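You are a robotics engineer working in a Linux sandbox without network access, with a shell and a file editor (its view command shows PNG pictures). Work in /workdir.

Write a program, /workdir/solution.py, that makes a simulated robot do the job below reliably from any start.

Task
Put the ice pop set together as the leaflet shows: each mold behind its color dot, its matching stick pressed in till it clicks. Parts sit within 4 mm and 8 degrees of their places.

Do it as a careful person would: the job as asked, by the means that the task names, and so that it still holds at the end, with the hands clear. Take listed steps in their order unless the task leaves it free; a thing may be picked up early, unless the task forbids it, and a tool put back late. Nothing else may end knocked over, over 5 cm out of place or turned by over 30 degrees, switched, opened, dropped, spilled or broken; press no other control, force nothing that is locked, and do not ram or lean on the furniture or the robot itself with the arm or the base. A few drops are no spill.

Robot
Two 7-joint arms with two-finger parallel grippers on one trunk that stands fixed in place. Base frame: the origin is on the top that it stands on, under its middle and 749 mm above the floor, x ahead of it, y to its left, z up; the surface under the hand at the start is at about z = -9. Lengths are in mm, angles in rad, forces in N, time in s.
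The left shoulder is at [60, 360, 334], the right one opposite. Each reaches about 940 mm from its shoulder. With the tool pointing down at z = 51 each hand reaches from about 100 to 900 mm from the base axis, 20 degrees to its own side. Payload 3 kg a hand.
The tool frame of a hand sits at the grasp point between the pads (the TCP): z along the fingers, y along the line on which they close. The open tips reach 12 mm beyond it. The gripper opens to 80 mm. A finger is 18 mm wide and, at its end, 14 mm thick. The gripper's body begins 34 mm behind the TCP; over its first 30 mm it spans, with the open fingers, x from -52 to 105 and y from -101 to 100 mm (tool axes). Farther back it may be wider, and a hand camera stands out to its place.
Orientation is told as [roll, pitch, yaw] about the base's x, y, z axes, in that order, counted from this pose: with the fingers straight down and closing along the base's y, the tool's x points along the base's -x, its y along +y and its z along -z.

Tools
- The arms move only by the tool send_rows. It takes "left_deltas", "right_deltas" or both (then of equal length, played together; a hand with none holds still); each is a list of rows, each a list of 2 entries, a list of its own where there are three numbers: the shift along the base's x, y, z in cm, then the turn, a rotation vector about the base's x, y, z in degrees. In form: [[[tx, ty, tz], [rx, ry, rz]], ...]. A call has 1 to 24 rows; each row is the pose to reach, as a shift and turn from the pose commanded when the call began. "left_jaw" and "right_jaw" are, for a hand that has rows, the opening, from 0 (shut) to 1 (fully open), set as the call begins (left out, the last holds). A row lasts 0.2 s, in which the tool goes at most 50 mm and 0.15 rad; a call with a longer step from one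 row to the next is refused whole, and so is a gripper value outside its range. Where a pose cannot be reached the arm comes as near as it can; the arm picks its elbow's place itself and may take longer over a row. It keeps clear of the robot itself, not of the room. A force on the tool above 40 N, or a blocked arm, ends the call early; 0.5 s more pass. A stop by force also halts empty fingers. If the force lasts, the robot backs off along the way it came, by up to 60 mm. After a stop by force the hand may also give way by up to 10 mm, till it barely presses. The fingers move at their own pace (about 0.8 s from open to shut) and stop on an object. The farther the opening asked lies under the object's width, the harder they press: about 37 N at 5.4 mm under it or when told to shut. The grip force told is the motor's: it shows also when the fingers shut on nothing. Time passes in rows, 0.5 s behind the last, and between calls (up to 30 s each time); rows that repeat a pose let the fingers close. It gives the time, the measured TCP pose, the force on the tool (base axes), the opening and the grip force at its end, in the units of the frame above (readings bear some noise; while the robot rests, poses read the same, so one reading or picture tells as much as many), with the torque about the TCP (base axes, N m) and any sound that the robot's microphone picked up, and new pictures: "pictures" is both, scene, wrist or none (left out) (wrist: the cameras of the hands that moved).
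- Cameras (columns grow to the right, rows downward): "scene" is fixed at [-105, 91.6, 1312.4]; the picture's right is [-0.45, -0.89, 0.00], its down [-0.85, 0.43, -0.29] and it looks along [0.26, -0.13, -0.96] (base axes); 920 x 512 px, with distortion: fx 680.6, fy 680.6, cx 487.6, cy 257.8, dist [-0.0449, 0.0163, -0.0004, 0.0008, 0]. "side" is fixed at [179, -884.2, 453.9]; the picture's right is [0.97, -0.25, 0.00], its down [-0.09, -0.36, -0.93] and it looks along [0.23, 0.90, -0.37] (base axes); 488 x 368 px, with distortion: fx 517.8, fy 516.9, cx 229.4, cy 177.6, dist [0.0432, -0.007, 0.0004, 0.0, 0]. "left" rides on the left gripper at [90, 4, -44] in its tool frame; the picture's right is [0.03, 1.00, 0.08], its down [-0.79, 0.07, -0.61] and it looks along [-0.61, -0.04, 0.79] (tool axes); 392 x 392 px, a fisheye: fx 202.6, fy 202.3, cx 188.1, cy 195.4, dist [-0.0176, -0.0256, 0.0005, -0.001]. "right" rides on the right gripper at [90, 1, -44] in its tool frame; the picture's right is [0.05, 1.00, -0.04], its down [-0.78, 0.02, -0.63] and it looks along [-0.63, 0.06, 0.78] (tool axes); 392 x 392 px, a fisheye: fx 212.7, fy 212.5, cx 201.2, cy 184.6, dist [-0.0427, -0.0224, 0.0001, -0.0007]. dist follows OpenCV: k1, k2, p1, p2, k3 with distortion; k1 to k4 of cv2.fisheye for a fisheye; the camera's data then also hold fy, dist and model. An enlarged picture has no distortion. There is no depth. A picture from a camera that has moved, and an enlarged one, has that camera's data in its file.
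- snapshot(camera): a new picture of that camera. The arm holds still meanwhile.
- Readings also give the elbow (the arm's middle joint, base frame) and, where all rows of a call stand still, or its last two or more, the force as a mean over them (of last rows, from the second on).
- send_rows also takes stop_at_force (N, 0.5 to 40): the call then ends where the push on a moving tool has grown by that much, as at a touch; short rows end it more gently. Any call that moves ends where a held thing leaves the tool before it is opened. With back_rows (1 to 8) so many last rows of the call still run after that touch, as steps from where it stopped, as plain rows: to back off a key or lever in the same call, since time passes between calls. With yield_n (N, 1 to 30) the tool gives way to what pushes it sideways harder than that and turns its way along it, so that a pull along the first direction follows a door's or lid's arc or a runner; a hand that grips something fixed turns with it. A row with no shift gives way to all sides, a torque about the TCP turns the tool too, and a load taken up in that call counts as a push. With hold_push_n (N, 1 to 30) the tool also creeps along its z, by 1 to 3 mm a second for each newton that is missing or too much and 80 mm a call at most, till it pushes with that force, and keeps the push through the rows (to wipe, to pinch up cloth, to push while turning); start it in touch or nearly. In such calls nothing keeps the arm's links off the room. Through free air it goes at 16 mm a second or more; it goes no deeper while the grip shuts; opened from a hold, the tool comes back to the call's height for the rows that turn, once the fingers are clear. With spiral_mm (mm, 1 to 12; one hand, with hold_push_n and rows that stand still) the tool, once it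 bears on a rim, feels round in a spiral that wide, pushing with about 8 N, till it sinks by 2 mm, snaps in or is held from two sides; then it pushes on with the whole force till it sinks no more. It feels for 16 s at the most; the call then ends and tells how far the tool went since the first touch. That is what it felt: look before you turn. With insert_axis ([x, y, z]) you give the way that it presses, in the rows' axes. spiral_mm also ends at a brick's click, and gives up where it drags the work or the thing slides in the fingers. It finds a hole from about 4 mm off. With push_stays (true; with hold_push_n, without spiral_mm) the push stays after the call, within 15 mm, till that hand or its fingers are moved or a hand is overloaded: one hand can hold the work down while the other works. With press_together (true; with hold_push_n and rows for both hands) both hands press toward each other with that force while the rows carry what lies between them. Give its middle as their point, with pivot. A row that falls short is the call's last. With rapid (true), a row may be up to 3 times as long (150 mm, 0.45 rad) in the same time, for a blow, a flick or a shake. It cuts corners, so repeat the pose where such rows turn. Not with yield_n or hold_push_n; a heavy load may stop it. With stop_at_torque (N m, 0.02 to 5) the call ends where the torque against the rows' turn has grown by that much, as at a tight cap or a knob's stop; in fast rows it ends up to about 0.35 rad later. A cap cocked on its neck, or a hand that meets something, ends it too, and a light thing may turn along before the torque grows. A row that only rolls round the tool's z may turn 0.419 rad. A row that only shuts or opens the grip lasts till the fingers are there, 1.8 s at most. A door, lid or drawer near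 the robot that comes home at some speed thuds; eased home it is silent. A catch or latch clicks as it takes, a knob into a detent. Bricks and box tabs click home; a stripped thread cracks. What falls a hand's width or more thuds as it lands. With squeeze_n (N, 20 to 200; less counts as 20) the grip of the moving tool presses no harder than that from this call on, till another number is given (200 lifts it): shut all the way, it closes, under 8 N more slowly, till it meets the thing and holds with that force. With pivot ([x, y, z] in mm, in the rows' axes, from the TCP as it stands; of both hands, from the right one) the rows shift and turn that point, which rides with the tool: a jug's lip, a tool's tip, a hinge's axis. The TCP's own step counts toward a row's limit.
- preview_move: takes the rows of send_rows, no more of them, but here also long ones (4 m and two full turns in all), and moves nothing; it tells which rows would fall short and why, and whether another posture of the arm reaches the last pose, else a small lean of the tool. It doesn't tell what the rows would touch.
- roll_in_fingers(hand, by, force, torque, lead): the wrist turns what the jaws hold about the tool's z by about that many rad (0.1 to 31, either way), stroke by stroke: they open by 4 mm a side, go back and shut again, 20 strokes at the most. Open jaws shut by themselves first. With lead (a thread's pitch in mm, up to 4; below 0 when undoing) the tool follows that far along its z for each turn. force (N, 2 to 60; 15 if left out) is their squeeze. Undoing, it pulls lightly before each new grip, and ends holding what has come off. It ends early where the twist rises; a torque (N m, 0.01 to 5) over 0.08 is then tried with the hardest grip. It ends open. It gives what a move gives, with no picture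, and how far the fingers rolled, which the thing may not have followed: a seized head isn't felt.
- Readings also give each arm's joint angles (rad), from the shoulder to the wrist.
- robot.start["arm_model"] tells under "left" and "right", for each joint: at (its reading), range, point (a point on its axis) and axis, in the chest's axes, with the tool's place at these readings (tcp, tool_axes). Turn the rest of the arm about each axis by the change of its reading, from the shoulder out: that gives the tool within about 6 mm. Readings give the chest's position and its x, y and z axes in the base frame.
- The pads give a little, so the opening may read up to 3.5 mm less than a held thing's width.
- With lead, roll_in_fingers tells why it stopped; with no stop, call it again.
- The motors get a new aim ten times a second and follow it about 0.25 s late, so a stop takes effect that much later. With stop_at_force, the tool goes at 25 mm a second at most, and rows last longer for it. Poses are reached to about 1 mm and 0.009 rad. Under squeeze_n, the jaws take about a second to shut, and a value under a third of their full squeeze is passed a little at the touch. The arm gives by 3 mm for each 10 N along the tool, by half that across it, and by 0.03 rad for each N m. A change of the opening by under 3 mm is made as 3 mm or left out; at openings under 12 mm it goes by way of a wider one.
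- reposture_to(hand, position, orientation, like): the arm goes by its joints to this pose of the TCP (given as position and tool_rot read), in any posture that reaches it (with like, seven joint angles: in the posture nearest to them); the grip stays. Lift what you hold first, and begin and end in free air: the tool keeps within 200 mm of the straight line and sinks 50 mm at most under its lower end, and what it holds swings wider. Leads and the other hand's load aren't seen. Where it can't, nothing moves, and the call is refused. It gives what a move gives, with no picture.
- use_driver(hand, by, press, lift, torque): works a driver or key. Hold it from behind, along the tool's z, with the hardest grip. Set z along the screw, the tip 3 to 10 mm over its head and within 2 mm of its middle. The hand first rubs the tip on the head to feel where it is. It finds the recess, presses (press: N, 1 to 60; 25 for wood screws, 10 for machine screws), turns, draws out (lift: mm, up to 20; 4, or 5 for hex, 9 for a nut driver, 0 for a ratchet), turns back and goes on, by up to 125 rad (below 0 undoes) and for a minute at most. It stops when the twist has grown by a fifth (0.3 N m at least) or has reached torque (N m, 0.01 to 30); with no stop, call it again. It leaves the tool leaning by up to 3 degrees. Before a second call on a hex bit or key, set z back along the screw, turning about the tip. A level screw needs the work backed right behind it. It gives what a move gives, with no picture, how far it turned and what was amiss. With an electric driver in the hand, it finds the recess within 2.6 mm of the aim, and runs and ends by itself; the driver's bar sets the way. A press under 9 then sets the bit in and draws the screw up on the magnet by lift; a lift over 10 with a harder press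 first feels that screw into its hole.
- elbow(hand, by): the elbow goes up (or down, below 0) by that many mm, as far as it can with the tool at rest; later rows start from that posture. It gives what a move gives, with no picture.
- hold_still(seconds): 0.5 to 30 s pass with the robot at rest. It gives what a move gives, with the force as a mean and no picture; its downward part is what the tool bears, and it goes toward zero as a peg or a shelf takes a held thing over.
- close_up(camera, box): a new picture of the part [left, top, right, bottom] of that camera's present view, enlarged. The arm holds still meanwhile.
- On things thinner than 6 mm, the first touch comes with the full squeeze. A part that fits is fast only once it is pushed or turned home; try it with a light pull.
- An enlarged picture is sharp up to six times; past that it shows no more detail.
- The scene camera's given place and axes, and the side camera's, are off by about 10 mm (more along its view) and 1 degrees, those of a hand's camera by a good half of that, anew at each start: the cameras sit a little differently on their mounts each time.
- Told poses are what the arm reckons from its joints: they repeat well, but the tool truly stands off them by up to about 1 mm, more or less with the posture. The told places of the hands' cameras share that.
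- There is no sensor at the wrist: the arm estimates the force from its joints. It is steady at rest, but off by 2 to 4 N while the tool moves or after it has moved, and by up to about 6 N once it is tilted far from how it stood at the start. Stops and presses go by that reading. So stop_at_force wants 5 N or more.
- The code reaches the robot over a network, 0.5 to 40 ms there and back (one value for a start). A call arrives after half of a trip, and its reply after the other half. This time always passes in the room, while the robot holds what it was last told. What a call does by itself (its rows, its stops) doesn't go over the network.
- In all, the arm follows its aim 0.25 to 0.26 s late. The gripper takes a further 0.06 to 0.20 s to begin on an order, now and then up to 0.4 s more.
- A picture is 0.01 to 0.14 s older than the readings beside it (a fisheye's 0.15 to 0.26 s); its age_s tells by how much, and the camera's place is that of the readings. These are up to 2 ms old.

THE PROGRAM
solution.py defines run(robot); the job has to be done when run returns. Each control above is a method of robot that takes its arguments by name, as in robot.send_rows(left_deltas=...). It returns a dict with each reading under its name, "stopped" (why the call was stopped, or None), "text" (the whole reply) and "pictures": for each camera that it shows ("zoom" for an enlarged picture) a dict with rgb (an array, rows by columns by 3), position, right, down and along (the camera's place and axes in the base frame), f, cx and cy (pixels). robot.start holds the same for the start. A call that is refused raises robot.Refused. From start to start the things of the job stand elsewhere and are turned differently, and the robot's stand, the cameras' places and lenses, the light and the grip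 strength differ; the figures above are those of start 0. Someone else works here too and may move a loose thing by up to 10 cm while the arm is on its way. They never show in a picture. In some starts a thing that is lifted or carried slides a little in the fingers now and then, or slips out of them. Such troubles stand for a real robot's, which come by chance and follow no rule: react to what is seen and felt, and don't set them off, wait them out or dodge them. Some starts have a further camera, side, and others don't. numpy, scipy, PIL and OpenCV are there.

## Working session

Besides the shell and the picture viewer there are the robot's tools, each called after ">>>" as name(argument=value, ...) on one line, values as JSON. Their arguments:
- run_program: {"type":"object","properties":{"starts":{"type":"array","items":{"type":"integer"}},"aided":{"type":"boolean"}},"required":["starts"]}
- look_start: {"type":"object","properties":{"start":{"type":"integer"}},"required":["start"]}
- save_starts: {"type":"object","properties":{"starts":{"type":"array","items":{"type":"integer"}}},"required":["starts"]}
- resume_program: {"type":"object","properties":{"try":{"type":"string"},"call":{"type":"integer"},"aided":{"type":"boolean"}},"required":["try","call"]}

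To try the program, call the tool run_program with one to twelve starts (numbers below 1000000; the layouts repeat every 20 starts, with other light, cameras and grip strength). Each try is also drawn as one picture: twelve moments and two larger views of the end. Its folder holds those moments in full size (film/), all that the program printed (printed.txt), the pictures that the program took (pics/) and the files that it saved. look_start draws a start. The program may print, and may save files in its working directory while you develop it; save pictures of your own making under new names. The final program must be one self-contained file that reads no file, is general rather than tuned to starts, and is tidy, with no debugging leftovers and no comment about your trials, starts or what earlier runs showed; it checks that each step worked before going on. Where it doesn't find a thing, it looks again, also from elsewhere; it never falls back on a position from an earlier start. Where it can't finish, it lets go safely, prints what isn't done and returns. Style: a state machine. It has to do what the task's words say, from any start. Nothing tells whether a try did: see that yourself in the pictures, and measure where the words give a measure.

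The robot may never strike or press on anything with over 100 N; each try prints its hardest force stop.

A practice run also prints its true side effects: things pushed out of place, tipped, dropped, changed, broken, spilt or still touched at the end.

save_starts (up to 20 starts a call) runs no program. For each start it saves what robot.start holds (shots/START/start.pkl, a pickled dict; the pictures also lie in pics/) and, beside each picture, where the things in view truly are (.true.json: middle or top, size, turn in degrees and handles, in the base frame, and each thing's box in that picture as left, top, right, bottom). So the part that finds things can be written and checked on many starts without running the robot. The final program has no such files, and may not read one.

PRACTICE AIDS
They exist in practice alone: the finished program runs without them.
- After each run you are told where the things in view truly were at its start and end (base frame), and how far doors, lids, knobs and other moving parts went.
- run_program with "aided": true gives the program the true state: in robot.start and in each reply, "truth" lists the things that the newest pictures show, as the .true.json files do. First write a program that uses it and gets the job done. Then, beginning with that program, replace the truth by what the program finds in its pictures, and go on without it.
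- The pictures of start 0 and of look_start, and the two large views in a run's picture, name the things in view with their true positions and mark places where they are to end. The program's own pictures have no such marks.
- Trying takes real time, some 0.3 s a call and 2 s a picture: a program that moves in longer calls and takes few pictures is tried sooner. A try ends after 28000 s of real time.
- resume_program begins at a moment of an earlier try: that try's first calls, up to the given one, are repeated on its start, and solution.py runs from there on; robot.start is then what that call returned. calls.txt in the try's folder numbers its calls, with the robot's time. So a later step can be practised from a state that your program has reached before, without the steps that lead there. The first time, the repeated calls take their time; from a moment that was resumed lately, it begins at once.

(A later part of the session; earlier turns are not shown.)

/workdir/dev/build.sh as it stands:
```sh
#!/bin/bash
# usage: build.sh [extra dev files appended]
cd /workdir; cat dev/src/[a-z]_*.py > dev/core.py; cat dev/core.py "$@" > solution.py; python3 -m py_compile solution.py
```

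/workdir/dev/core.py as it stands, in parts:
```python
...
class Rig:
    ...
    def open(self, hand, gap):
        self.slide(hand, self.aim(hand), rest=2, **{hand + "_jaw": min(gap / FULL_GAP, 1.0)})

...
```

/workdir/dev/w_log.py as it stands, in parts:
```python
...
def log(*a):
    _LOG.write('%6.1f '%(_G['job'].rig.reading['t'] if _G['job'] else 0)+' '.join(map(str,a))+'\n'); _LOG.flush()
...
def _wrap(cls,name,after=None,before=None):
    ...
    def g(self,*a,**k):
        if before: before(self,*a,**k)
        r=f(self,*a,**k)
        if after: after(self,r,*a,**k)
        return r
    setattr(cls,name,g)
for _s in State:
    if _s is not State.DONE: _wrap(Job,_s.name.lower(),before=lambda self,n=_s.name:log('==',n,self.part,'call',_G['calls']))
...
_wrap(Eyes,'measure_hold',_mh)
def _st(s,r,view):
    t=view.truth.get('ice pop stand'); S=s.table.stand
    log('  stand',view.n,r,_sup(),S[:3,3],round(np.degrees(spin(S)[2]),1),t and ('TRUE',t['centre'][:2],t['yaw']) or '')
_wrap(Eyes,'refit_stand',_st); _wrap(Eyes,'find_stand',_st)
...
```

```bash
cd /workdir && python3 - <<'E'
p='dev/w_log.py'; s=open(p).read()
s=s.replace("""def _st(s,r,view):
""","""def _st(s,r,view):
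    view=view[0] if isinstance(view,list) else view
""")
s=s.replace("""        if after: after(self,r,*a,**k)
""","""        if after:
            try: after(self,r,*a,**k)
            except Exception as e: log('HOOKERR',name,repr(e))
""")
open(p,'w').write(s)
E
dev/build.sh dev/w_log.py; cat dev/src/[a-h]_*.py
```

```text
"""Puts the ice pop set together, as a state machine.

The order is the leaflet's: molds of the back row, molds of the front row, then
their sticks row by row.  A lying part is picked up by one hand and taken over
from its top end by the other, which sets it in from above.

Lengths are in mm.  A pose is a 4 x 4 matrix, in the base frame unless named otherwise.
"""
import contextlib
import functools
import heapq
import itertools
from dataclasses import dataclass, field
from enum import Enum, auto

import cv2
import numpy as np
from numpy.linalg import inv, norm
from scipy import ndimage
from scipy.optimize import least_squares, linear_sum_assignment
from scipy.spatial.transform import Rotation

# ---------------------------------------------------------------- geometry

X, Y, Z = np.eye(3)


def unit(v):
    return v / np.maximum(norm(v, axis=-1, keepdims=True), 1e-9)


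def pose(axes, origin=(0, 0, 0)):
    out = np.zeros(np.shape(axes)[:-2] + (4, 4))
    out[..., :3, :3], out[..., :3, 3], out[..., 3, 3] = axes, origin, 1
    return out


def shift(x=0.0, y=0.0, z=0.0):
    return pose(np.eye(3), (x, y, z))


def turn(axis, degrees):
    return pose(Rotation.from_rotvec(axis * np.radians(degrees)).as_matrix())


def nudge(step):
    """The pose made of a shift and a rotation vector."""
    return pose(Rotation.from_rotvec(step[3:]).as_matrix(), step[:3])


def flat_pose(x, y, z, degrees):
    return shift(x, y, z) @ turn(Z, degrees)


def facing(z, x, origin=(0, 0, 0)):
    """The pose with this z axis whose x axis is nearest to x."""
    z = unit(z)
    x = unit(x - z * (x @ z))
    return pose(np.column_stack([x, np.cross(z, x), z]), origin)


def carry(frame, points):
    return np.asarray(points, float) @ frame[:3, :3].T + frame[:3, 3]


def spin(frame):
    return Rotation.from_matrix(frame[..., :3, :3]).as_rotvec()


def apart(a, b):
    """Distance and angle (degrees) between two poses."""
    return norm(a[:3, 3] - b[:3, 3]), np.degrees(norm(spin(inv(a) @ b)))


def within(a, b, distance, degrees):
    return bool(np.all(np.less_equal(apart(a, b), (distance, degrees))))


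def grid(*values):
    return np.stack(np.meshgrid(*values, indexing="ij"), -1).reshape(-1, len(values)).astype(float)


def box(x, y, z, pad=0.0):
    """A box from its ranges: a pose whose last row holds the half sizes and a rounded padding."""
    ranges = np.array([r if np.ndim(r) else (-r, r) for r in (x, y, z)], float)
    out = shift(*ranges.mean(1))
    out[3] = *(abs(ranges[:, 1] - ranges[:, 0]) / 2), pad
    return out


def capsule(start, end, radius):
    along = np.subtract(end, start)
    out = facing(along, np.eye(3)[np.argmin(abs(along))], np.add(start, end) / 2)
    out[3] = 0, 0, norm(along) / 2, radius
    return out


def put(frame, boxes):
    """Boxes carried by a pose."""
    bare = np.array(boxes, float)
    bare[..., 3, :] = 0, 0, 0, 1
    out = frame @ bare
    out[..., 3, :] = np.asarray(boxes)[..., 3, :]
    return out


def joined(groups):
    return np.concatenate([np.zeros((0, 4, 4)), *groups])


def padded(boxes, pad):
    return boxes + np.diag([0, 0, 0, pad])


def corners(boxes):
    signs = grid((-1, 1), (-1, 1), (-1, 1))
    return np.concatenate([carry(b, signs * b[3, :3]) for b in boxes])


def clearance(groups, obstacles, enough=30.0):
    """For each group of boxes, the least gap to the obstacles, by separating axes."""
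    boxes = groups.reshape(-1, 4, 4)
    beyond = sum(np.maximum(abs(boxes[:, :3, 3] @ axis.T - (obstacles[:, :3, 3] * axis).sum(1)) - half, 0) ** 2
                 for axis, half in zip(obstacles[:, :3, :3].transpose(2, 0, 1), obstacles[:, 3, :3].T))
    radii = norm(boxes[:, 3, :3], axis=1) + boxes[:, 3, 3]
    i, j = np.nonzero(beyond < (radii[:, None] + obstacles[:, 3, 3] + enough) ** 2)
    a, b = boxes[i], obstacles[j]
    link = (b[:, :3, 3] - a[:, :3, 3])[:, None]
    edges_a, edges_b = a[:, :3, :3].swapaxes(1, 2), b[:, :3, :3].swapaxes(1, 2)
    edges = np.concatenate([edges_a, edges_b], 1)
    crossed = np.cross(edges_a[:, :, None], edges_b[:, None]).reshape(-1, 9, 3)
    sideways = link - edges * (edges * link).sum(2, keepdims=True)
    axes = unit(np.concatenate([edges, crossed, sideways, link], 1) + 1e-6)
    gaps = abs((axes * link).sum(2))
    for one in (a, b):
        gaps -= (abs(axes @ one[:, :3, :3]) * one[:, None, 3, :3]).sum(2) + one[:, None, 3, 3]
    out = np.full(len(boxes), float(enough))
    np.minimum.at(out, i, gaps.max(1))
    return out.reshape(groups.shape[:-2]).min(-1)


def hidden(eye, points, boxes):
    """Which points lie in or behind one of the boxes, as seen from the eye."""
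    start = np.einsum("bi,bij->bj", eye - boxes[:, :3, 3], boxes[:, :3, :3])
    ray = np.einsum("ni,bij->nbj", points - eye, boxes[:, :3, :3]) + 1e-9
    half = boxes[:, 3, :3] + boxes[:, 3, 3:] + 1
    one, other = (-half - start) / ray, (half - start) / ray
    enter, leave = np.minimum(one, other).max(2), np.maximum(one, other).min(2)
    return ((enter < leave) & (enter < 1) & (enter > 0)).any(1)


# ---------------------------------------------------------------- the things, at their nominal size

HUES = {"red": 3, "orange": 25, "yellow": 50, "green": 120, "blue": 221, "purple": 274}
STAND_HEIGHT, DOT_RADIUS, SEAT_HEIGHT = 49.5, 5.8, 42.0
# The stand's frame lies in the middle of its top plate, with y toward the back row.
SLOTS = np.array([(x, y, 0.0) for y in (32, -32) for x in (68, 0, -68)])
DOTS = SLOTS - 21 * Y
STAND_RIM = np.array([(-108, -64.4, 0), (-108, 64.4, 0), (108, 64.4, 0), (108, -64.4, 0)])
PLATE_SPOTS = np.concatenate([grid((-90, -68, -34, 0, 34, 68, 90), (-8, 55), [0]), grid((-34, 34), (-32, 32), [0])])
# The frames of leaflet, tray and board lie on the table.  The leaflet leans back along its x.
LEAFLET_SHEET = np.array([(0, -210, 0), (0, 210, 0), (152, 210, 265), (152, -210, 265)], float)
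LEAFLET_BOXES = np.array([put(turn(Y, 30), box((0, 10), 210, (0, 305), 3)), box((110, 195), 210, (0, 190), 3)])
TRAY_RIM = np.array([(-130, -135, 14), (-130, 135, 14), (130, 135, 14), (130, -135, 14)], float)
BOARD_HEIGHT = 66.0


def loft(*rings):
    """The corner points of a convex piece from rounded rectangles: (z, half x, half y, radius)."""
    angles = np.radians(grid((0, 90, 180, 270), (0.1, 30, 60, 89.9)).sum(1))
    ways = np.column_stack([np.cos(angles), np.sin(angles), 0 * angles])
    return np.concatenate([np.sign(ways) * (x - r, y - r, 0) + r * ways + z * Z for z, x, y, r in rings])


class Shape:
    """A union of convex pieces.  A rest is a turn in which it can lie, and its height over the table there."""

    def __init__(self, pieces, scale, rests=()):
        self.pieces = [piece * scale for piece in pieces]
        self.boxes = np.array([box(*zip(piece.min(0), piece.max(0))) for piece in self.pieces])
        points = np.concatenate(self.pieces)
        self.middle = (points.min(0) + points.max(0)) / 2
        self.bottom = points[:, 2].min()
        self.rests = [shift(z=height - carry(rest, points)[:, 2].min()) @ rest for rest, height in rests]


def stand_shape(scale):
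    return Shape([loft((0, 108, 64.4, 10), (-4, 108, 64.4, 10)), loft((-44, 108, 64.4, 10), (-49.5, 108, 64.4, 10)),
                  loft((-4, 106, 55, 1), (-44, 106, 55, 1))], scale)


# The frames of mold and stick coincide when the stick is home: z up, origin in the mold's mouth.
def mold_shape(scale):
    rim = loft((-0.3, 26.3, 14.9, 4.2), (-3.2, 26.3, 14.9, 4.2))
    body = loft((-3, 22.5, 12.0, 4), (-82, 20.1, 9.3, 4.2), (-84.4, 18.3, 7.5, 2.6))
    return Shape([rim, body], scale, [(turn(X, 86), 3), (turn(Y, 85.5), 3), (np.eye(4), 3), (turn(X, 180), 3)])


def stick_shape(scale):
    guard = loft((0.3, 27.7, 16.4, 5.8), (4.0, 27.7, 16.4, 5.8))
    handle = loft((4, 10.9, 6.1, 3), (38.6, 10.9, 6.1, 3), (40.8, 10, 5.2, 2.1), (41.7, 7.9, 3.1, 0.1))
    plug = loft((0.5, 21.4, 10.4, 3), (-3.1, 21.4, 10.4, 3), (-6.3, 19.1, 8.1, 1.5))
    blade = loft((-6, 6.2, 1.35, 1.3), (-57, 6.2, 1.35, 1.3))
    lying = [(turn(axis, degrees), 0) for axis, degrees in ((X, 75), (X, 106), (Y, 69), (Y, 115))]
    return Shape([guard, handle, plug, blade], scale, [(np.eye(4), 15 * scale), *lying])


# ---------------------------------------------------------------- the arms

HANDS = ("left", "right")
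OTHER = {"left": "right", "right": "left"}
SIDE = {"left": 1, "right": -1}
DOWN = pose(np.diag([-1.0, 1.0, -1.0]))
FULL_GAP = 80.0
PALM = np.array([box(21, 102, (-70, -35)), box(30, 102, (-108, -70)), box((-52, -21), 17, (-98, -45))])
HAND_CAMERA = np.array([capsule((96, -6, -53), (96, 6, -53), 19), capsule((30, 0, -100), (92, 0, -57), 9)])
FLANGE = np.array([capsule((0, 0, -135), (0, 0, -245), 48), box(35, (0, 85), (-148, -112), 6)])
MAST = np.array([capsule((0, 0, 0), (-180, 0, 1000), 24), box((-140, 80), 30, (0, 60), 3), box(55, 55, (0, 50))])


def finger_boxes(gap):
    slices = ((9, 0, 14, (-9, 11)), (10, 6, 20, (-19, -9)), (11, 10, 27, (-35, -19)))
    return np.array([box(width, side * (gap / 2 + np.array([inner, outer])), z)
                     for side in (-1, 1) for width, inner, outer, z in slices])


@functools.lru_cache(256)
def hand_boxes(gap):
    return joined([finger_boxes(gap), PALM, HAND_CAMERA, FLANGE])


class Arm:
    """Kinematics and bulk of one arm.  Postures are arrays of n by 7 joint angles."""

    def __init__(self, model, chest, side):
        self.rest = np.array(model["at"])
        self.low, self.high = np.array(model["range"]).T
        self.points = carry(chest, model["point"])
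        self.axes = unit(np.array(model["axis"])) @ chest[:3, :3].T
        self.screws = pose(np.cross(np.eye(3), self.axes[:, None]), np.cross(self.points, self.axes)) - np.diag([0, 0, 0, 1])
        tool_x, _, tool_z = np.array(model["tool_axes"])
        self.rest_tool = chest @ facing(tool_z, tool_x, model["tcp"])
        _, shoulder, bend, elbow, wrist, _, flange = self.points
        forearm = self.axes[4] * np.sign(self.axes[4] @ (wrist - elbow))
        inward = -side * self.axes[5]
        upper = shoulder + 0.75 * (bend - shoulder)
        links = [(0, shoulder - 65 * self.axes[1], shoulder + 65 * self.axes[1], 58),
                 (1, shoulder, upper, 60), (2, upper, elbow, 58),
                 (2, elbow - 58 * self.axes[3], elbow + 58 * self.axes[3], 57),
                 (3, elbow, wrist - 290 * forearm, 58), (3, wrist - 290 * forearm, wrist - 200 * forearm, 58),
                 (4, wrist - 180 * forearm + 55 * inward, wrist + 80 * inward, 48),
                 (4, wrist, wrist + 60 * inward, 54), (5, wrist, flange - 107 * self.rest_tool[:3, 2], 52)]
        self.link_joints = [link[0] for link in links]
        self.links = np.array([capsule(*link[1:]) for link in links])
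        foot = shoulder * (1, 1, 0)
        self.column = np.array([capsule(foot, shoulder, 60), capsule(foot, foot + 120 * Z, 92),
                                capsule(shoulder - Z, shoulder, 92), put(shift(*foot), box((-140, 70), 85, (-15, 2)))])

    def frames(self, postures):
        out, frame = [], np.eye(4)
        for screw, angles in zip(self.screws, (postures - self.rest).T[..., None, None]):
            frame = frame @ (np.eye(4) + np.sin(angles) * screw + (1 - np.cos(angles)) * (screw @ screw))
            out.append(frame)
        return np.stack(out, 1)

    def tools(self, postures):
        return self.frames(postures)[:, -1] @ self.rest_tool

    def bulk(self, postures, riding):
        """Boxes of the links and of all that rides on the tool."""
        frames = self.frames(postures)
        return np.concatenate([put(frames[:, self.link_joints], self.links),
                               put(frames[:, -1:] @ self.rest_tool, riding)], 1)

    def twists(self, postures):
        """How each joint moves the tool: shift of the base's origin and turn, 6 by 7."""
        frames = self.frames(postures)
        axes = (frames[..., :3, :3] @ self.axes[..., None])[..., 0]
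        points = (frames[..., :3, :3] @ self.points[..., None])[..., 0] + frames[..., :3, 3]
        return np.concatenate([np.cross(points, axes), axes], 2).swapaxes(1, 2), frames[:, -1] @ self.rest_tool

    def crowding(self, postures):
        return np.maximum(0, postures - self.high + 0.3) - np.maximum(0, self.low + 0.3 - postures)

    def strain(self, postures):
        """How ill a posture lends itself to straight moves of the tool."""
        _, lean, swing, bend, twist, _, _ = postures.T
        leaning_back, stretched = ramp(lean, -1.0, -1.5), ramp(bend, 1.0, 0.6)
        strain = 0.5 * swing ** 2 + 15 * (self.crowding(postures) ** 2).sum(1) + 2 * (leaning_back + stretched)
        return np.where((abs(twist) > 2.2) & (lean < 0.2), np.inf, strain)

    def solve(self, goals, seeds, relax=0):
        """Postures for tool poses, and which of them reach.  For `relax` rounds the strain is eased too."""
        postures, lever = np.array(seeds, float), 300.0
        for left in range(relax + 12, -1, -1):
            jacobian, tools = self.twists(postures)
            miss = np.hstack([(goals - tools)[:, :3, 3] / lever, spin(goals @ inv(tools))])
            if left == 0:
                return postures, norm(miss, axis=1) < 0.004
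            jacobian[:, :3] += np.cross(jacobian[:, 3:], tools[:, :3, 3:], axis=1)
            jacobian[:, :3] /= lever
            freedom = np.clip(np.minimum(postures - self.low, self.high - postures) / 0.2, 0, 1) ** 3
            weighted = (jacobian * freedom[:, None]).swapaxes(1, 2)
            inverse = weighted @ inv(jacobian @ weighted + 3e-4 * np.eye(6))
            ease = np.zeros_like(postures)
            if left > 12:
                ease = -self.crowding(postures)
                ease[:, 2] += 0.15 * (0.6 * np.array(seeds)[:, 2] - postures[:, 2])
            rest = miss - np.einsum("nij,nj->ni", jacobian, ease)
            step = ease + np.einsum("nij,nj->ni", inverse, rest)
            step /= np.maximum(1, abs(step).max(1, keepdims=True) / 0.4)
            postures = np.clip(postures + step, self.low + 0.05, self.high - 0.05)

    def seeds(self, goal):
        """Elbow-up postures to begin the search for a tool pose from.  A wrist turned outward reaches close to the foot."""
        reach = goal[:3, 3] - self.points[0]
        heading = np.sign(self.axes[0, 2]) * np.arctan2(reach[1], reach[0])
        kinds = ((-0.4, 0, 0, 0.9), (-0.4, -0.8, -0.8, 0.9), (-0.4, 0.8, 0.8, 0.9), (0.5, -1.2, -2.3, 0), (0.5, 1.2, 2.3, 0))
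        return np.array([(heading - swing, lean, swing, 2.5, twist, bend, roll)
                         for lean, swing, twist, bend in kinds for roll in (-2.8, -0.8, 1.2)])


# ---------------------------------------------------------------- pictures

def told_camera(picture):
    return pose(np.column_stack([picture["right"], picture["down"], picture["along"]]), picture["position"])


def raw_pixels(lens, local):
    """Where points given in a camera's frame fall in its plain picture."""
    radius = np.maximum(norm(local[:, :2], axis=1), 1e-9)
    angle = np.minimum(np.arctan2(radius, local[:, 2]), 1.1)
< truncated lines 333-650 >
...(norm(patch.middle - other.middle) < 4 and 0.75 < patch.mask.sum() / other.mask.sum() < 1.33
                   for other in patches):
            patches.append(patch)
    return patches[:6]


def crossing(patches):
    """The point nearest to the sight lines of the patches, and how far off the worst of them passes."""
    across = [np.eye(3) - np.outer(*[unit(patch.middle - patch.eye)] * 2) for patch in patches]
    point = np.linalg.lstsq(sum(across), sum(a @ patch.eye for a, patch in zip(across, patches)), rcond=None)[0]
    return point, max(norm(a @ (point - patch.eye)) for a, patch in zip(across, patches))


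def guess_poses(shape, patches, table):
    """(Score, pose) for each way that a part could lie to make these patches, one for each view."""
    guesses = []
    for rest, yaw in itertools.product(shape.rests, range(0, 360, 15)):
        place = flat_pose(0, 0, table, yaw) @ rest
        middle = carry(place, shape.middle)
        if len(patches) > 1:
            spot = crossing(patches)[0]
        else:
            ray = patches[0].middle - patches[0].eye
            spot = patches[0].eye + ray * (middle - patches[0].eye)[2] / ray[2]
        place = shift(*(spot - middle)) @ place
        scores, offsets = zip(*(patch.match([carry(place, piece) for piece in shape.pieces]) for patch in patches))
        guesses.append((np.mean(scores), shift(*np.mean(offsets, axis=0)) @ place))
    return guesses


def find_panel(view, rim, guess, reach, swivel, stretch=0.0):
    """The level pose and scale of a flat four-cornered panel that is paler than what lies round it, and its score."""
    sides = np.roll(rim, -1, 0) - rim
    spots = (rim + np.linspace(0.08, 0.92, 14)[:, None, None] * sides).reshape(-1, 3)
    outward = np.tile(unit(np.roll(sides, 1, 0)), (14, 1))
    radius = norm(sides, axis=1).max() / 2
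    image = view.paleness()
    best = (-np.inf, guess, 1.0)
    spans = reach, np.radians(swivel) * radius, stretch * radius
    for pitch in (12, 5, 2):
        _, start, size = best
        shifts, turns, growths = (pitch * np.arange(-(span // pitch), span // pitch + 1) for span in spans)
        shifts = grid(shifts, shifts, [0])
        blurred = cv2.GaussianBlur(image, (0, 0), pitch / 4 * view.focal / view.depth(start[:3, 3]))
        for arc, growth in itertools.product(turns, growths):
            frame, scale = start @ turn(Z, np.degrees(arc / radius)), size + growth / radius
            inner, outer = (view.pixels(carry(frame, spots * scale + way * outward) + shifts[:, None])
                            for way in (-pitch, pitch))
            steps = np.clip((sample(blurred, inner) - sample(blurred, outer)) / 0.15, -1, 1)
            scores = (steps * view.covers(outer)).mean(1)
            if scores.max() > best[0]:
                best = scores.max(), shift(*shifts[scores.argmax()]) @ frame, scale
        spans = [min(span, 1.3 * pitch) for span in spans]
        best = (best[0] if pitch == 2 else -np.inf), *best[1:]
    return best


# ---------------------------------------------------------------- what is known of the table

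@dataclass(eq=False)
class Grasp:
    """The tool's pose in a part's frame.  With a top grasp the part can be set in; a plain one is square to it."""
    tool: np.ndarray
    width: float
    opening: float
    cost: float
    top: bool
    plain: bool


def list_grasps(tops, sides, scale):
    """Grasps from the top and from the sides.  A site is (closing axis, height, width, cost), the best one first."""
    grasps = []
    leans = [180] + [180 + way * lean for lean in (15, 30, 38, 45, 52) for way in (1, -1)]
    kinds = (True, tops, leans, (0,), (14, 8)), (False, sides, range(90, 450, 15), (1, 4, 7, 10, 12), (13, 7))
    for top, sites, angles, backs, spares in kinds:
        for site, degrees, back, spare, way in itertools.product(sites, angles, backs, spares, (1, -1)):
            closing, height, width, cost = site
            along = carry(turn(closing, degrees), Z)
            tool = facing(along, way * np.cross(closing, along), height * scale * Z - back * along)
            plain = site is sites[0] and degrees % 180 == angles[0] % 180 and (back, spare) == (backs[0], spares[0])
            if back < 8 or width > 20:
                grasps.append(Grasp(tool, width * scale, width * scale + spare, cost + (back / 9) ** 4 + 8 / spare, top, plain))
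    return grasps


def mold_grasps(scale):
    sides = [(X, -54, 42.4, 0.0), (X, -44, 43.0, 0.3), (X, -66, 41.7, 0.5), (X, -26, 44.1, 0.8),
             (Y, -54, 21.1, 0.0), (Y, -44, 21.8, 0.3), (Y, -70, 20.0, 0.5)]
    return list_grasps([(Y, -5, 29.5, 0.0)], sides, scale)


def stick_grasps(scale):
    sides = [(X, -24, 12.4, 0.0), (X, -36, 12.4, 0.5), (X, 22, 21.8, 0.3),
             (Y, -24, 2.8, 0.2), (Y, -36, 2.8, 0.7), (Y, 22, 12.2, 0.3)]
    tops = [(closing, height, width, cost + (height - 19) / 5)
            for closing, width, cost in ((Y, 12.2, 0.0), (X, 21.8, 1.5)) for height in (19, 26, 34)]
    return list_grasps(tops, sides, scale)


def nearest_way_round(place, like):
    """A part looks the same after half a turn about its length."""
    return place if like is None or place[:3, 0] @ like[:3, 0] > 0 else place @ turn(Z, 180)


@dataclass(eq=False)
class Part:
    color: str
    kind: str
    slot: int
    shape: Shape
    grasps: list
    pose: np.ndarray = None
    last_seen: np.ndarray = None
    home: np.ndarray = None
    placed: bool = False
    clicked: bool = False
    setbacks: int = 0
    mirages: list = field(default_factory=list)  # where it seemed to be from afar, but wasn't
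    failed: list = field(default_factory=list)  # the picks that went wrong

    def __str__(self):
        return f"{self.color} {self.kind}"

    @property
    def step(self):
        """The leaflet's order: molds before sticks, the back row before the front row."""
        return self.kind == "stick", self.slot // 3

    @property
    def middle(self):
        return carry(self.pose, self.shape.middle)


class Table:
    """The poses of the things as last seen.  A part that is held or lost has none."""

    def __init__(self, stand, scale, colors):
        self.stand, self.scale = stand, scale
        self.level = stand[2, 3] - STAND_HEIGHT * scale
        self.stand_shape = stand_shape(scale)
        self.leaflet = self.tray = joined([])
        kinds = [("mold", mold_shape(scale), mold_grasps(scale)), ("stick", stick_shape(scale), stick_grasps(scale))]
        self.parts = [Part(color, kind, slot, shape, grasps)
                      for kind, shape, grasps in kinds for slot, color in enumerate(colors)]

    def twin(self, part):
        return next(other for other in self.parts if other.slot == part.slot and other is not part)

    def seat(self, part):
        """Where the part belongs: a mold in its slot, a stick in its mold."""
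        twin = self.twin(part)
        if part.kind == "stick" and twin.placed:
            return twin.pose
        return self.stand @ shift(*(SLOTS[part.slot] + SEAT_HEIGHT * Z) * self.scale)

    def in_its_mold(self, part, place):
        offset = inv(self.seat(part)) @ place
        return part.kind == "stick" and norm(offset[:2, 3]) < 22 and abs(offset[2, 3]) < 40 and offset[2, 2] > 0.85

    def note(self, part, place):
        part.pose = place
        part.last_seen = part.middle
        standing = place[2, 2] > 0.98 and abs(place[2, 3] - self.level - part.shape.rests[0][2, 3]) < 8
        if part.kind == "stick" and standing:
            if part.home is not None and apart(part.home, place)[0] > 12:
                self.move_board(nearest_way_round(place, part.home) @ inv(part.home))
            part.home = place

    def move_board(self, move):
        for part in self.parts:
            if part.home is not None:
                part.home = move @ part.home

    def note_stand(self, place):
        """What sits in the stand goes along with it."""
        place = flat_pose(*place[:2, 3], self.stand[2, 3], np.degrees(spin(place)[2]))
        riders = [part for part in self.parts if part.placed or part.pose is not None and self.in_its_mold(part, part.pose)]
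        for part in riders:
            self.note(part, place @ inv(self.stand) @ part.pose)
        self.stand = place

    def note_tray(self, frame, scale):
        x, y, z = TRAY_RIM[2] * scale - Z
        walls = [box(way * np.array([x - 8, x]), y, (0, z)) for way in (1, -1)]
        walls += [box(x, way * np.array([y - 8, y]), (0, z)) for way in (1, -1)]
        self.tray = put(frame, np.array([*walls, box(x, y, (0, 2))]))

    def board(self):
        """The sticks' board, as a box round the places where they stood."""
        homes = [part.home[:2, 3] for part in self.parts if part.home is not None]
        if not homes:
            return joined([])
        middle, size, degrees = cv2.minAreaRect(np.float32(homes))
        x, y = np.array(size) / 2 + 42 * self.scale
        return put(flat_pose(*middle, self.level, degrees), box(x, y, (0, BOARD_HEIGHT * self.scale)))[None]

    def part_boxes(self, but=()):
        return joined(put(part.pose, part.shape.boxes)
                      for part in self.parts if part.pose is not None and part not in but)

    def stand_box(self):
        return put(self.stand, box(108 * self.scale, 64.4 * self.scale, (-STAND_HEIGHT * self.scale, 0)))[None]

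    def screens(self, but=()):
        """What may hide a part."""
        return joined([self.part_boxes(but), self.stand_box(), self.board(), self.leaflet])

    def obstacles(self, but=()):
        return joined([self.screens(but), self.tray, [box(1500, 1500, (self.level - 100, self.level))]])


# ---------------------------------------------------------------- driving the robot

class Setback(Exception):
    """A step didn't work out; the text says how."""


class Rig:
    """The robot's controls in terms of calibrated poses."""

    def __init__(self, robot):
        self.robot = robot
        self.reading = dict(robot.start)
        chest = pose(np.transpose(self.reading["chest axes"]), self.reading["chest position"])
        self.arms = {hand: Arm(self.reading["arm_model"][hand], chest, SIDE[hand]) for hand in HANDS}
        self.lenses = {name: self.reading["pictures"].get(name) or robot.snapshot(camera=name)["pictures"][name]
                       for name in ("scene",) + HANDS}
        self.aims = {hand: self.told_tool(hand) for hand in HANDS}
        self.brackets = {hand: inv(self.aims[hand]) @ told_camera(self.lenses[hand]) for hand in HANDS}
        side = [picture["position"] for name, picture in self.reading["pictures"].items() if name == "side"]
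        self.fixtures = joined([MAST, *([capsule(top, top - 900 * Z, 60)] for top in side)])
        self.clicks = 0
        self.forget_calibration()

    def forget_calibration(self):
        self.mounts = {name: np.eye(4) for name in self.lenses}
        self.whites = {name: np.ones(3) for name in self.lenses}
        self.offsets = {hand: np.zeros(7) for hand in HANDS}

    def posture(self, hand):
        return np.array(self.reading[hand + "_joint angles"])

    def gap(self, hand):
        return self.reading[hand + "_finger_gap"]

    def force(self, hand):
        return np.array(self.reading[hand + "_wrist_force"])

    def told_tool(self, hand):
        axes = Rotation.from_euler("xyz", self.reading[hand + "_tool_rot"]).as_matrix()
        return pose(axes, self.reading[hand + "_position"]) @ DOWN

    def twists(self, hand, posture=None):
        return self.arms[hand].twists((self.posture(hand) if posture is None else posture)[None])[0][0]

    def sag(self, hand, posture=None):
        """What turns a told pose of this arm into the true one."""
        return nudge(self.twists(hand, posture) @ self.offsets[hand])

    def tool(self, hand):
        return self.sag(hand) @ self.told_tool(hand)

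    def camera(self, name, told=None):
        if name not in HANDS:
            return told_camera(self.lenses[name]) @ self.mounts[name]
        told = self.told_tool(name) @ self.brackets[name] if told is None else told
        return self.sag(name) @ told @ self.mounts[name]

    def look(self, name, points, margin=0.0):
        """An enlarged picture of the points and a margin round them."""
        lens = self.lenses[name]
        local = carry(inv(self.camera(name)), points).reshape(-1, 1, 3) + margin * np.array([X, -X, Y, -Y])
        pixels = raw_pixels(lens, local.reshape(-1, 3))
        size = np.array(lens["rgb"].shape[1::-1])
        low = np.clip(pixels.min(0), 0, size - 30)
        high = np.clip(pixels.max(0), low + 30, size)
        picture = self.robot.close_up(camera=name, box=[int(v) for v in (*low, *high)])["pictures"]["zoom"]
        blinds = joined(put(self.tool(hand), joined([finger_boxes(self.gap(hand)), PALM, *[HAND_CAMERA] * (hand != name)]))
                        for hand in HANDS)
        return View(name, picture, self.camera(name, told_camera(picture)), self.whites[name], blinds)

    def note(self, hand, aim, reply):
        self.reading.update(reply)
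        heard = " ".join(line for line in reply["text"].splitlines() if line.startswith("heard"))
        self.clicks += "snap" in heard or "click" in heard
        reached = not reply["stopped"] and "out of reach" not in reply["text"]
        self.aims[hand] = aim if reached else self.told_tool(hand)
        return reached

    def rows(self, hand, aim, pace):
        travel = (aim - self.aims[hand])[:3, 3]
        swing = np.degrees(spin(aim @ inv(self.aims[hand])))
        count = int(np.clip(np.ceil(max(norm(travel) / pace, norm(swing) / 7)), 1, 18))
        return [[(travel * k / count / 10).tolist(), (swing * k / count).tolist()] for k in range(1, count + 1)]

    def slide(self, hand, goal, pace=30.0, rest=0, **options):
        """Moves the tool straight to a pose, by `pace` a row, and rests there.  Tells whether it got there."""
        aim = inv(self.sag(hand)) @ goal
        rows = self.rows(hand, aim, pace)
        return self.note(hand, aim, self.robot.send_rows(**{hand + "_deltas": rows + rows[-1:] * rest}, **options))

    def aim(self, hand):
        return self.sag(hand) @ self.aims[hand]

    def settle(self, hand):
        self.slide(hand, self.aim(hand), rest=1)

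    def open(self, hand, gap):
        self.slide(hand, self.aim(hand), rest=2, **{hand + "_jaw": min(gap / FULL_GAP, 1.0)})

    def shut(self, hand, squeeze):
        self.slide(hand, self.aim(hand), rest=4, squeeze_n=squeeze, **{hand + "_jaw": 0.0})

    def swing(self, hand, goal, posture):
        """Moves the arm by its joints to a pose.  Tells whether it got there."""
        aim = inv(self.sag(hand, posture)) @ goal
        angles = Rotation.from_matrix((aim @ DOWN)[:3, :3]).as_euler("xyz")
        return self.note(hand, aim, self.robot.reposture_to(
            hand=hand, position=aim[:3, 3].tolist(), orientation=angles.tolist(), like=posture.tolist()))
```

>>> run_program(starts=[21,23,27,29,24,25], aided=true)

```text
start 21: the program ran to its end; ended at 1089 s after 736 calls; force stops 0; side effects: none; picture: runs/016_start21/film.png
truly, at the start (base frame, mm): ice pop stand middle [262.0, 22.0, 17.0], turned -159.0 degrees; red ice pop mold middle [243.0, 327.0, 8.0], turned 85.0 degrees; orange ice pop mold middle [234.0, 256.0, 8.0], turned 84.0 degrees; yellow ice pop mold middle [370.0, 410.0, 8.0], turned 86.0 degrees; green ice pop mold middle [375.0, 310.0, 8.0], turned -137.0 degrees; blue ice pop mold middle [376.0, 227.0, 8.0], turned 93.0 degrees; purple ice pop mold middle [251.0, 409.0, 8.0], turned 85.0 degrees; red ice pop stick middle [221.0, -134.0, 55.0], turned 73.0 degrees; orange ice pop stick middle [283.0, -280.0, 55.0], turned -94.0 degrees; yellow ice pop stick middle [203.0, -270.0, 55.0], turned 83.0 degrees; green ice pop stick middle [212.0, -202.0, 55.0], turned 83.0 degrees; blue ice pop stick middle [300.0, -145.0, 55.0], turned -99.0 degrees; purple ice pop stick middle [291.0, -212.0, 55.0],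 turned -82.0 degrees; leaflet middle [524.0, 10.0, 125.0], turned -94.0 degrees; mold tray middle [304.0, 321.0, -1.0], turned -95.0 degrees
truly, at the end (base frame, mm): ice pop stand middle [262.0, 22.0, 17.0], turned -159.0 degrees; red ice pop mold middle [334.0, 18.0, 40.0], turned 21.0 degrees; orange ice pop mold middle [272.0, -7.0, 40.0], turned -159.0 degrees; yellow ice pop mold middle [211.0, -32.0, 40.0], turned 21.0 degrees; green ice pop mold middle [312.0, 75.0, 40.0], turned 22.0 degrees; blue ice pop mold middle [251.0, 51.0, 40.0], turned 21.0 degrees; purple ice pop mold middle [189.0, 27.0, 40.0], turned 21.0 degrees; red ice pop stick middle [335.0, 18.0, 73.0], turned 21.0 degrees; orange ice pop stick middle [273.0, -7.0, 73.0], turned 21.0 degrees; yellow ice pop stick middle [211.0, -32.0, 73.0], turned -159.0 degrees; green ice pop stick middle [312.0, 75.0, 73.0], turned 22.0 degrees; blue ice pop stick middle [252.0, 51.0, 73.0], turned -159.0 degrees; purple ice pop stick middle [190.0, 27.0, 73.0], turned -159.0 degrees
0 setbacks; All molds are in the stand and all sticks have clicked.

start 23: the program ran to its end; ended at 1043 s after 689 calls; force stops 0; side effects: none; picture: runs/016_start23/film.png
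truly, at the start (base frame, mm): ice pop stand middle [271.0, -104.0, 19.0], turned 2.0 degrees; red ice pop mold middle [236.0, 178.0, 10.0], turned 90.0 degrees; orange ice pop mold middle [245.0, 83.0, 10.0], turned 98.0 degrees; yellow ice pop mold middle [348.0, 247.0, 10.0], turned 106.0 degrees; green ice pop mold middle [368.0, 180.0, 10.0], turned 81.0 degrees; blue ice pop mold middle [355.0, 99.0, 10.0], turned -4.0 degrees; purple ice pop mold middle [235.0, 258.0, 10.0], turned 90.0 degrees; red ice pop stick middle [288.0, -298.0, 59.0], turned -75.0 degrees; orange ice pop stick middle [244.0, -457.0, 59.0], turned 105.0 degrees; yellow ice pop stick middle [225.0, -389.0, 59.0], turned -59.0 degrees; green ice pop stick middle [306.0, -367.0, 59.0], turned 105.0 degrees; blue ice pop stick middle [207.0, -320.0, 59.0], turned 115.0 degrees; purple ice pop stick middle [324.0, -436.0, 59.0], turned -75.0 degrees; leaflet middle [552.0, 33.0, 127.0], turned -88.0 degrees; bamboo drying board middle [266.0, -378.0, 28.0], turned -75.0 degrees; mold tray middle [295.0, 178.0, 1.0], turned -90.0 degrees
truly, at the end (base frame, mm): ice pop stand middle [272.0, -104.0, 19.0], turned 2.0 degrees; red ice pop mold middle [201.0, -75.0, 43.0], turned -178.0 degrees; orange ice pop mold middle [270.0, -72.0, 43.0], turned 3.0 degrees; yellow ice pop mold middle [340.0, -68.0, 43.0], turned 2.0 degrees; green ice pop mold middle [204.0, -139.0, 43.0], turned -178.0 degrees; blue ice pop mold middle [273.0, -137.0, 43.0], turned 1.0 degrees; purple ice pop mold middle [342.0, -134.0, 43.0], turned 2.0 degrees; red ice pop stick middle [201.0, -75.0, 78.0], turned -178.0 degrees; orange ice pop stick middle [271.0, -72.0, 78.0], turned -178.0 degrees; yellow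 ice pop stick middle [340.0, -68.0, 78.0], turned 2.0 degrees; green ice pop stick middle [204.0, -139.0, 78.0], turned -178.0 degrees; blue ice pop stick middle [273.0, -137.0, 78.0], turned 1.0 degrees; purple ice pop stick middle [343.0, -134.0, 78.0], turned 2.0 degrees; bamboo drying board middle [266.0, -378.0, 28.0], turned -75.0 degrees
1 setbacks; All molds are in the stand and all sticks have clicked.

start 27: the program ran to its end; ended at 1137 s after 783 calls; force stops 0; side effects: none; picture: runs/016_start27/film.png
truly, at the start (base frame, mm): ice pop stand middle [237.0, 27.0, 23.0], turned 23.0 degrees; red ice pop mold middle [227.0, 280.0, 14.0], turned 93.0 degrees; orange ice pop mold middle [232.0, 195.0, 14.0], turned -87.0 degrees; yellow ice pop mold middle [342.0, 218.0, 14.0], turned 115.0 degrees; green ice pop mold middle [335.0, 297.0, 14.0], turned -78.0 degrees; blue ice pop mold middle [332.0, 386.0, 14.0], turned -88.0 degrees; purple ice pop mold middle [221.0, 366.0, 14.0], turned 93.0 degrees; red ice pop stick middle [284.0, -192.0, 61.0], turned 94.0 degrees; orange ice pop stick middle [365.0, -186.0, 61.0], turned 94.0 degrees; yellow ice pop stick middle [375.0, -323.0, 61.0], turned 94.0 degrees; green ice pop stick middle [294.0, -329.0, 61.0], turned 94.0 degrees; blue ice pop stick middle [289.0, -261.0, 61.0], turned -75.0 degrees; purple ice pop stick middle [370.0, -255.0, 61.0], turned 94.0 degrees; leaflet middle [565.0, 36.0, 131.0], turned -84.0 degrees; bamboo drying board middle [330.0, -258.0, 31.0], turned -86.0 degrees
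truly, at the end (base frame, mm): ice pop stand middle [237.0, 27.0, 23.0], turned 23.0 degrees; red ice pop mold middle [162.0, 30.0, 46.0], turned 23.0 degrees; orange ice pop mold middle [224.0, 55.0, 46.0], turned 23.0 degrees; yellow ice pop mold middle [286.0, 82.0, 46.0], turned 23.0 degrees; green ice pop mold middle [188.0, -28.0, 46.0], turned 22.0 degrees; blue ice pop mold middle [249.0, -3.0, 46.0], turned 23.0 degrees; purple ice pop mold middle [310.0, 25.0, 46.0], turned 23.0 degrees; red ice pop stick middle [163.0, 30.0, 80.0], turned 24.0 degrees; orange ice pop stick middle [224.0, 55.0, 79.0], turned -157.0 degrees; yellow ice pop stick middle [287.0, 83.0, 80.0], turned -156.0 degrees; green ice pop stick middle [188.0, -28.0, 80.0], turned -158.0 degrees; blue ice pop stick middle [249.0, -3.0, 80.0], turned 23.0 degrees; purple ice pop stick middle [310.0, 25.0, 80.0], turned -157.0 degrees
1 setbacks; All molds are in the stand and all sticks have clicked.

start 29: the program ran to its end; ended at 1090 s after 727 calls; force stops 0; side effects: none; picture: runs/016_start29/film.png
truly, at the start (base frame, mm): ice pop stand middle [216.0, -36.0, 19.0], turned -157.0 degrees; red ice pop mold middle [236.0, 244.0, 10.0], turned 86.0 degrees; orange ice pop mold middle [230.0, 168.0, 10.0], turned 59.0 degrees; yellow ice pop mold middle [357.0, 145.0, 10.0], turned -103.0 degrees; green ice pop mold middle [348.0, 320.0, 10.0], turned 86.0 degrees; blue ice pop mold middle [352.0, 254.0, 10.0], turned 83.0 degrees; purple ice pop mold middle [242.0, 319.0, 10.0], turned 86.0 degrees; red ice pop stick middle [288.0, -311.0, 58.0], turned 78.0 degrees; orange ice pop stick middle [206.0, -313.0, 58.0], turned 95.0 degrees;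 yellow ice pop stick middle [287.0, -241.0, 58.0], turned 91.0 degrees; green ice pop stick middle [207.0, -382.0, 58.0], turned -89.0 degrees; blue ice pop stick middle [289.0, -381.0, 58.0], turned -89.0 degrees; purple ice pop stick middle [205.0, -243.0, 58.0], turned -89.0 degrees; leaflet middle [511.0, -101.0, 127.0], turned -97.0 degrees; bamboo drying board middle [247.0, -312.0, 27.0], turned -89.0 degrees; mold tray middle [293.0, 239.0, 1.0], turned -94.0 degrees
truly, at the end (base frame, mm): ice pop stand middle [216.0, -36.0, 19.0], turned -157.0 degrees; red ice pop mold middle [291.0, -38.0, 43.0], turned -157.0 degrees; orange ice pop mold middle [229.0, -65.0, 43.0], turned 23.0 degrees; yellow ice pop mold middle [167.0, -91.0, 43.0], turned 24.0 degrees; green ice pop mold middle [265.0, 20.0, 43.0], turned 23.0 degrees; blue ice pop mold middle [203.0, -6.0, 43.0], turned 24.0 degrees; purple ice pop mold middle [140.0, -33.0, 43.0], turned 23.0 degrees; red ice pop stick middle [292.0, -38.0, 77.0], turned 24.0 degrees; orange ice pop stick middle [230.0, -65.0, 77.0], turned -157.0 degrees; yellow ice pop stick middle [167.0, -91.0, 77.0], turned 24.0 degrees; green ice pop stick middle [266.0, 20.0, 77.0], turned 23.0 degrees; blue ice pop stick middle [203.0, -6.0, 77.0], turned 24.0 degrees; purple ice pop stick middle [141.0, -33.0, 77.0], turned -157.0 degrees
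0 setbacks; All molds are in the stand and all sticks have clicked.

start 24: the program ran to its end; ended at 935 s after 667 calls; force stops 0; side effects: none; picture: runs/016_start24/film.png
truly, at the start (base frame, mm): ice pop stand middle [291.0, -2.0, 20.0], turned 4.0 degrees; red ice pop mold middle [274.0, 303.0, 11.0], turned 90.0 degrees; orange ice pop mold middle [403.0, 224.0, 11.0], turned -75.0 degrees; yellow ice pop mold middle [385.0, 384.0, 11.0], turned -104.0 degrees; green ice pop mold middle [268.0, 231.0, 11.0], turned -98.0 degrees; blue ice pop mold middle [413.0, 299.0, 11.0], turned -91.0 degrees; purple ice pop mold middle [275.0, 383.0, 11.0], turned 90.0 degrees; red ice pop stick middle [283.0, -176.0, 60.0], turned -90.0 degrees; orange ice pop stick middle [284.0, -249.0, 60.0], turned -93.0 degrees; yellow ice pop stick middle [367.0, -319.0, 60.0], turned -95.0 degrees; green ice pop stick middle [367.0, -176.0, 60.0], turned 90.0 degrees; blue ice pop stick middle [283.0, -319.0, 60.0], turned -90.0 degrees; purple ice pop stick middle [367.0, -248.0, 60.0], turned 90.0 degrees; leaflet middle [586.0, 22.0, 127.0], turned -92.0 degrees; mold tray middle [333.0, 302.0, 2.0], turned -90.0 degrees; bamboo drying board middle [325.0, -248.0, 29.0], turned -90.0 degrees
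truly, at the end (base frame, mm): ice pop stand middle [291.0, -2.0, 20.0], turned 4.0 degrees; red ice pop mold middle [219.0, 26.0, 44.0], turned 4.0 degrees; orange ice pop mold middle [288.0, 31.0, 44.0], turned 5.0 degrees; yellow ice pop mold middle [357.0, 37.0, 44.0], turned 4.0 degrees; green ice pop mold middle [225.0, -39.0, 44.0], turned 4.0 degrees; blue ice pop mold middle [294.0, -35.0, 44.0], turned 4.0 degrees; purple ice pop mold middle [362.0, -30.0, 44.0], turned 4.0 degrees; red ice pop stick middle [219.0, 26.0, 79.0], turned 3.0 degrees; orange ice pop stick middle [288.0, 31.0, 79.0], turned 5.0 degrees; yellow ice pop stick middle [358.0, 37.0, 79.0], turned 4.0 degrees; green ice pop stick middle [225.0, -39.0, 79.0], turned -176.0 degrees; blue ice pop stick middle [294.0, -35.0, 79.0], turned 5.0 degrees; purple ice pop stick middle [363.0, -30.0, 79.0], turned -175.0 degrees
0 setbacks; All molds are in the stand and all sticks have clicked.

start 25: the program ran to its end; ended at 981 s after 718 calls; force stops 0; side effects: none; picture: runs/016_start25/film.png
truly, at the start (base frame, mm): ice pop stand middle [364.0, 92.0, 20.0], turned -74.0 degrees; red ice pop mold middle [301.0, 362.0, 12.0], turned 92.0 degrees; orange ice pop mold middle [410.0, 286.0, 12.0], turned 110.0 degrees; yellow ice pop mold middle [417.0, 381.0, 12.0], turned 102.0 degrees; green ice pop mold middle [419.0, 453.0, 12.0], turned -97.0 degrees; blue ice pop mold middle [303.0, 271.0, 12.0], turned 113.0 degrees; purple ice pop mold middle [299.0, 440.0, 12.0], turned 92.0 degrees; red ice pop stick middle [329.0, -159.0, 56.0], turned 83.0 degrees; orange ice pop stick middle [404.0, -93.0, 56.0], turned -89.0 degrees; yellow ice pop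 stick middle [405.0, -158.0, 56.0], turned -89.0 degrees; green ice pop stick middle [330.0, -223.0, 56.0], turned -89.0 degrees; blue ice pop stick middle [406.0, -222.0, 56.0], turned -89.0 degrees; purple ice pop stick middle [328.0, -95.0, 56.0], turned -89.0 degrees; leaflet middle [636.0, 94.0, 130.0], turned -88.0 degrees; mold tray middle [359.0, 364.0, 4.0], turned -88.0 degrees; bamboo drying board middle [367.0, -158.0, 28.0], turned -89.0 degrees
truly, at the end (base frame, mm): ice pop stand middle [365.0, 92.0, 20.0], turned -74.0 degrees; red ice pop mold middle [376.0, 161.0, 42.0], turned 106.0 degrees; orange ice pop mold middle [393.0, 100.0, 42.0], turned 106.0 degrees; yellow ice pop mold middle [410.0, 40.0, 42.0], turned 106.0 degrees; green ice pop mold middle [320.0, 144.0, 42.0], turned 106.0 degrees; blue ice pop mold middle [336.0, 85.0, 42.0], turned 106.0 degrees; purple ice pop mold middle [354.0, 23.0, 42.0], turned 107.0 degrees; red ice pop stick middle [376.0, 161.0, 73.0], turned 106.0 degrees; orange ice pop stick middle [393.0, 101.0, 73.0], turned -74.0 degrees; yellow ice pop stick middle [410.0, 40.0, 73.0], turned -74.0 degrees; green ice pop stick middle [319.0, 145.0, 73.0], turned -74.0 degrees; blue ice pop stick middle [336.0, 85.0, 73.0], turned -74.0 degrees; purple ice pop stick middle [353.0, 24.0, 73.0], turned -73.0 degrees; mold tray middle [358.0, 364.0, 4.0], turned -89.0 degrees
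1 setbacks; All molds are in the stand and all sticks have clicked.
```

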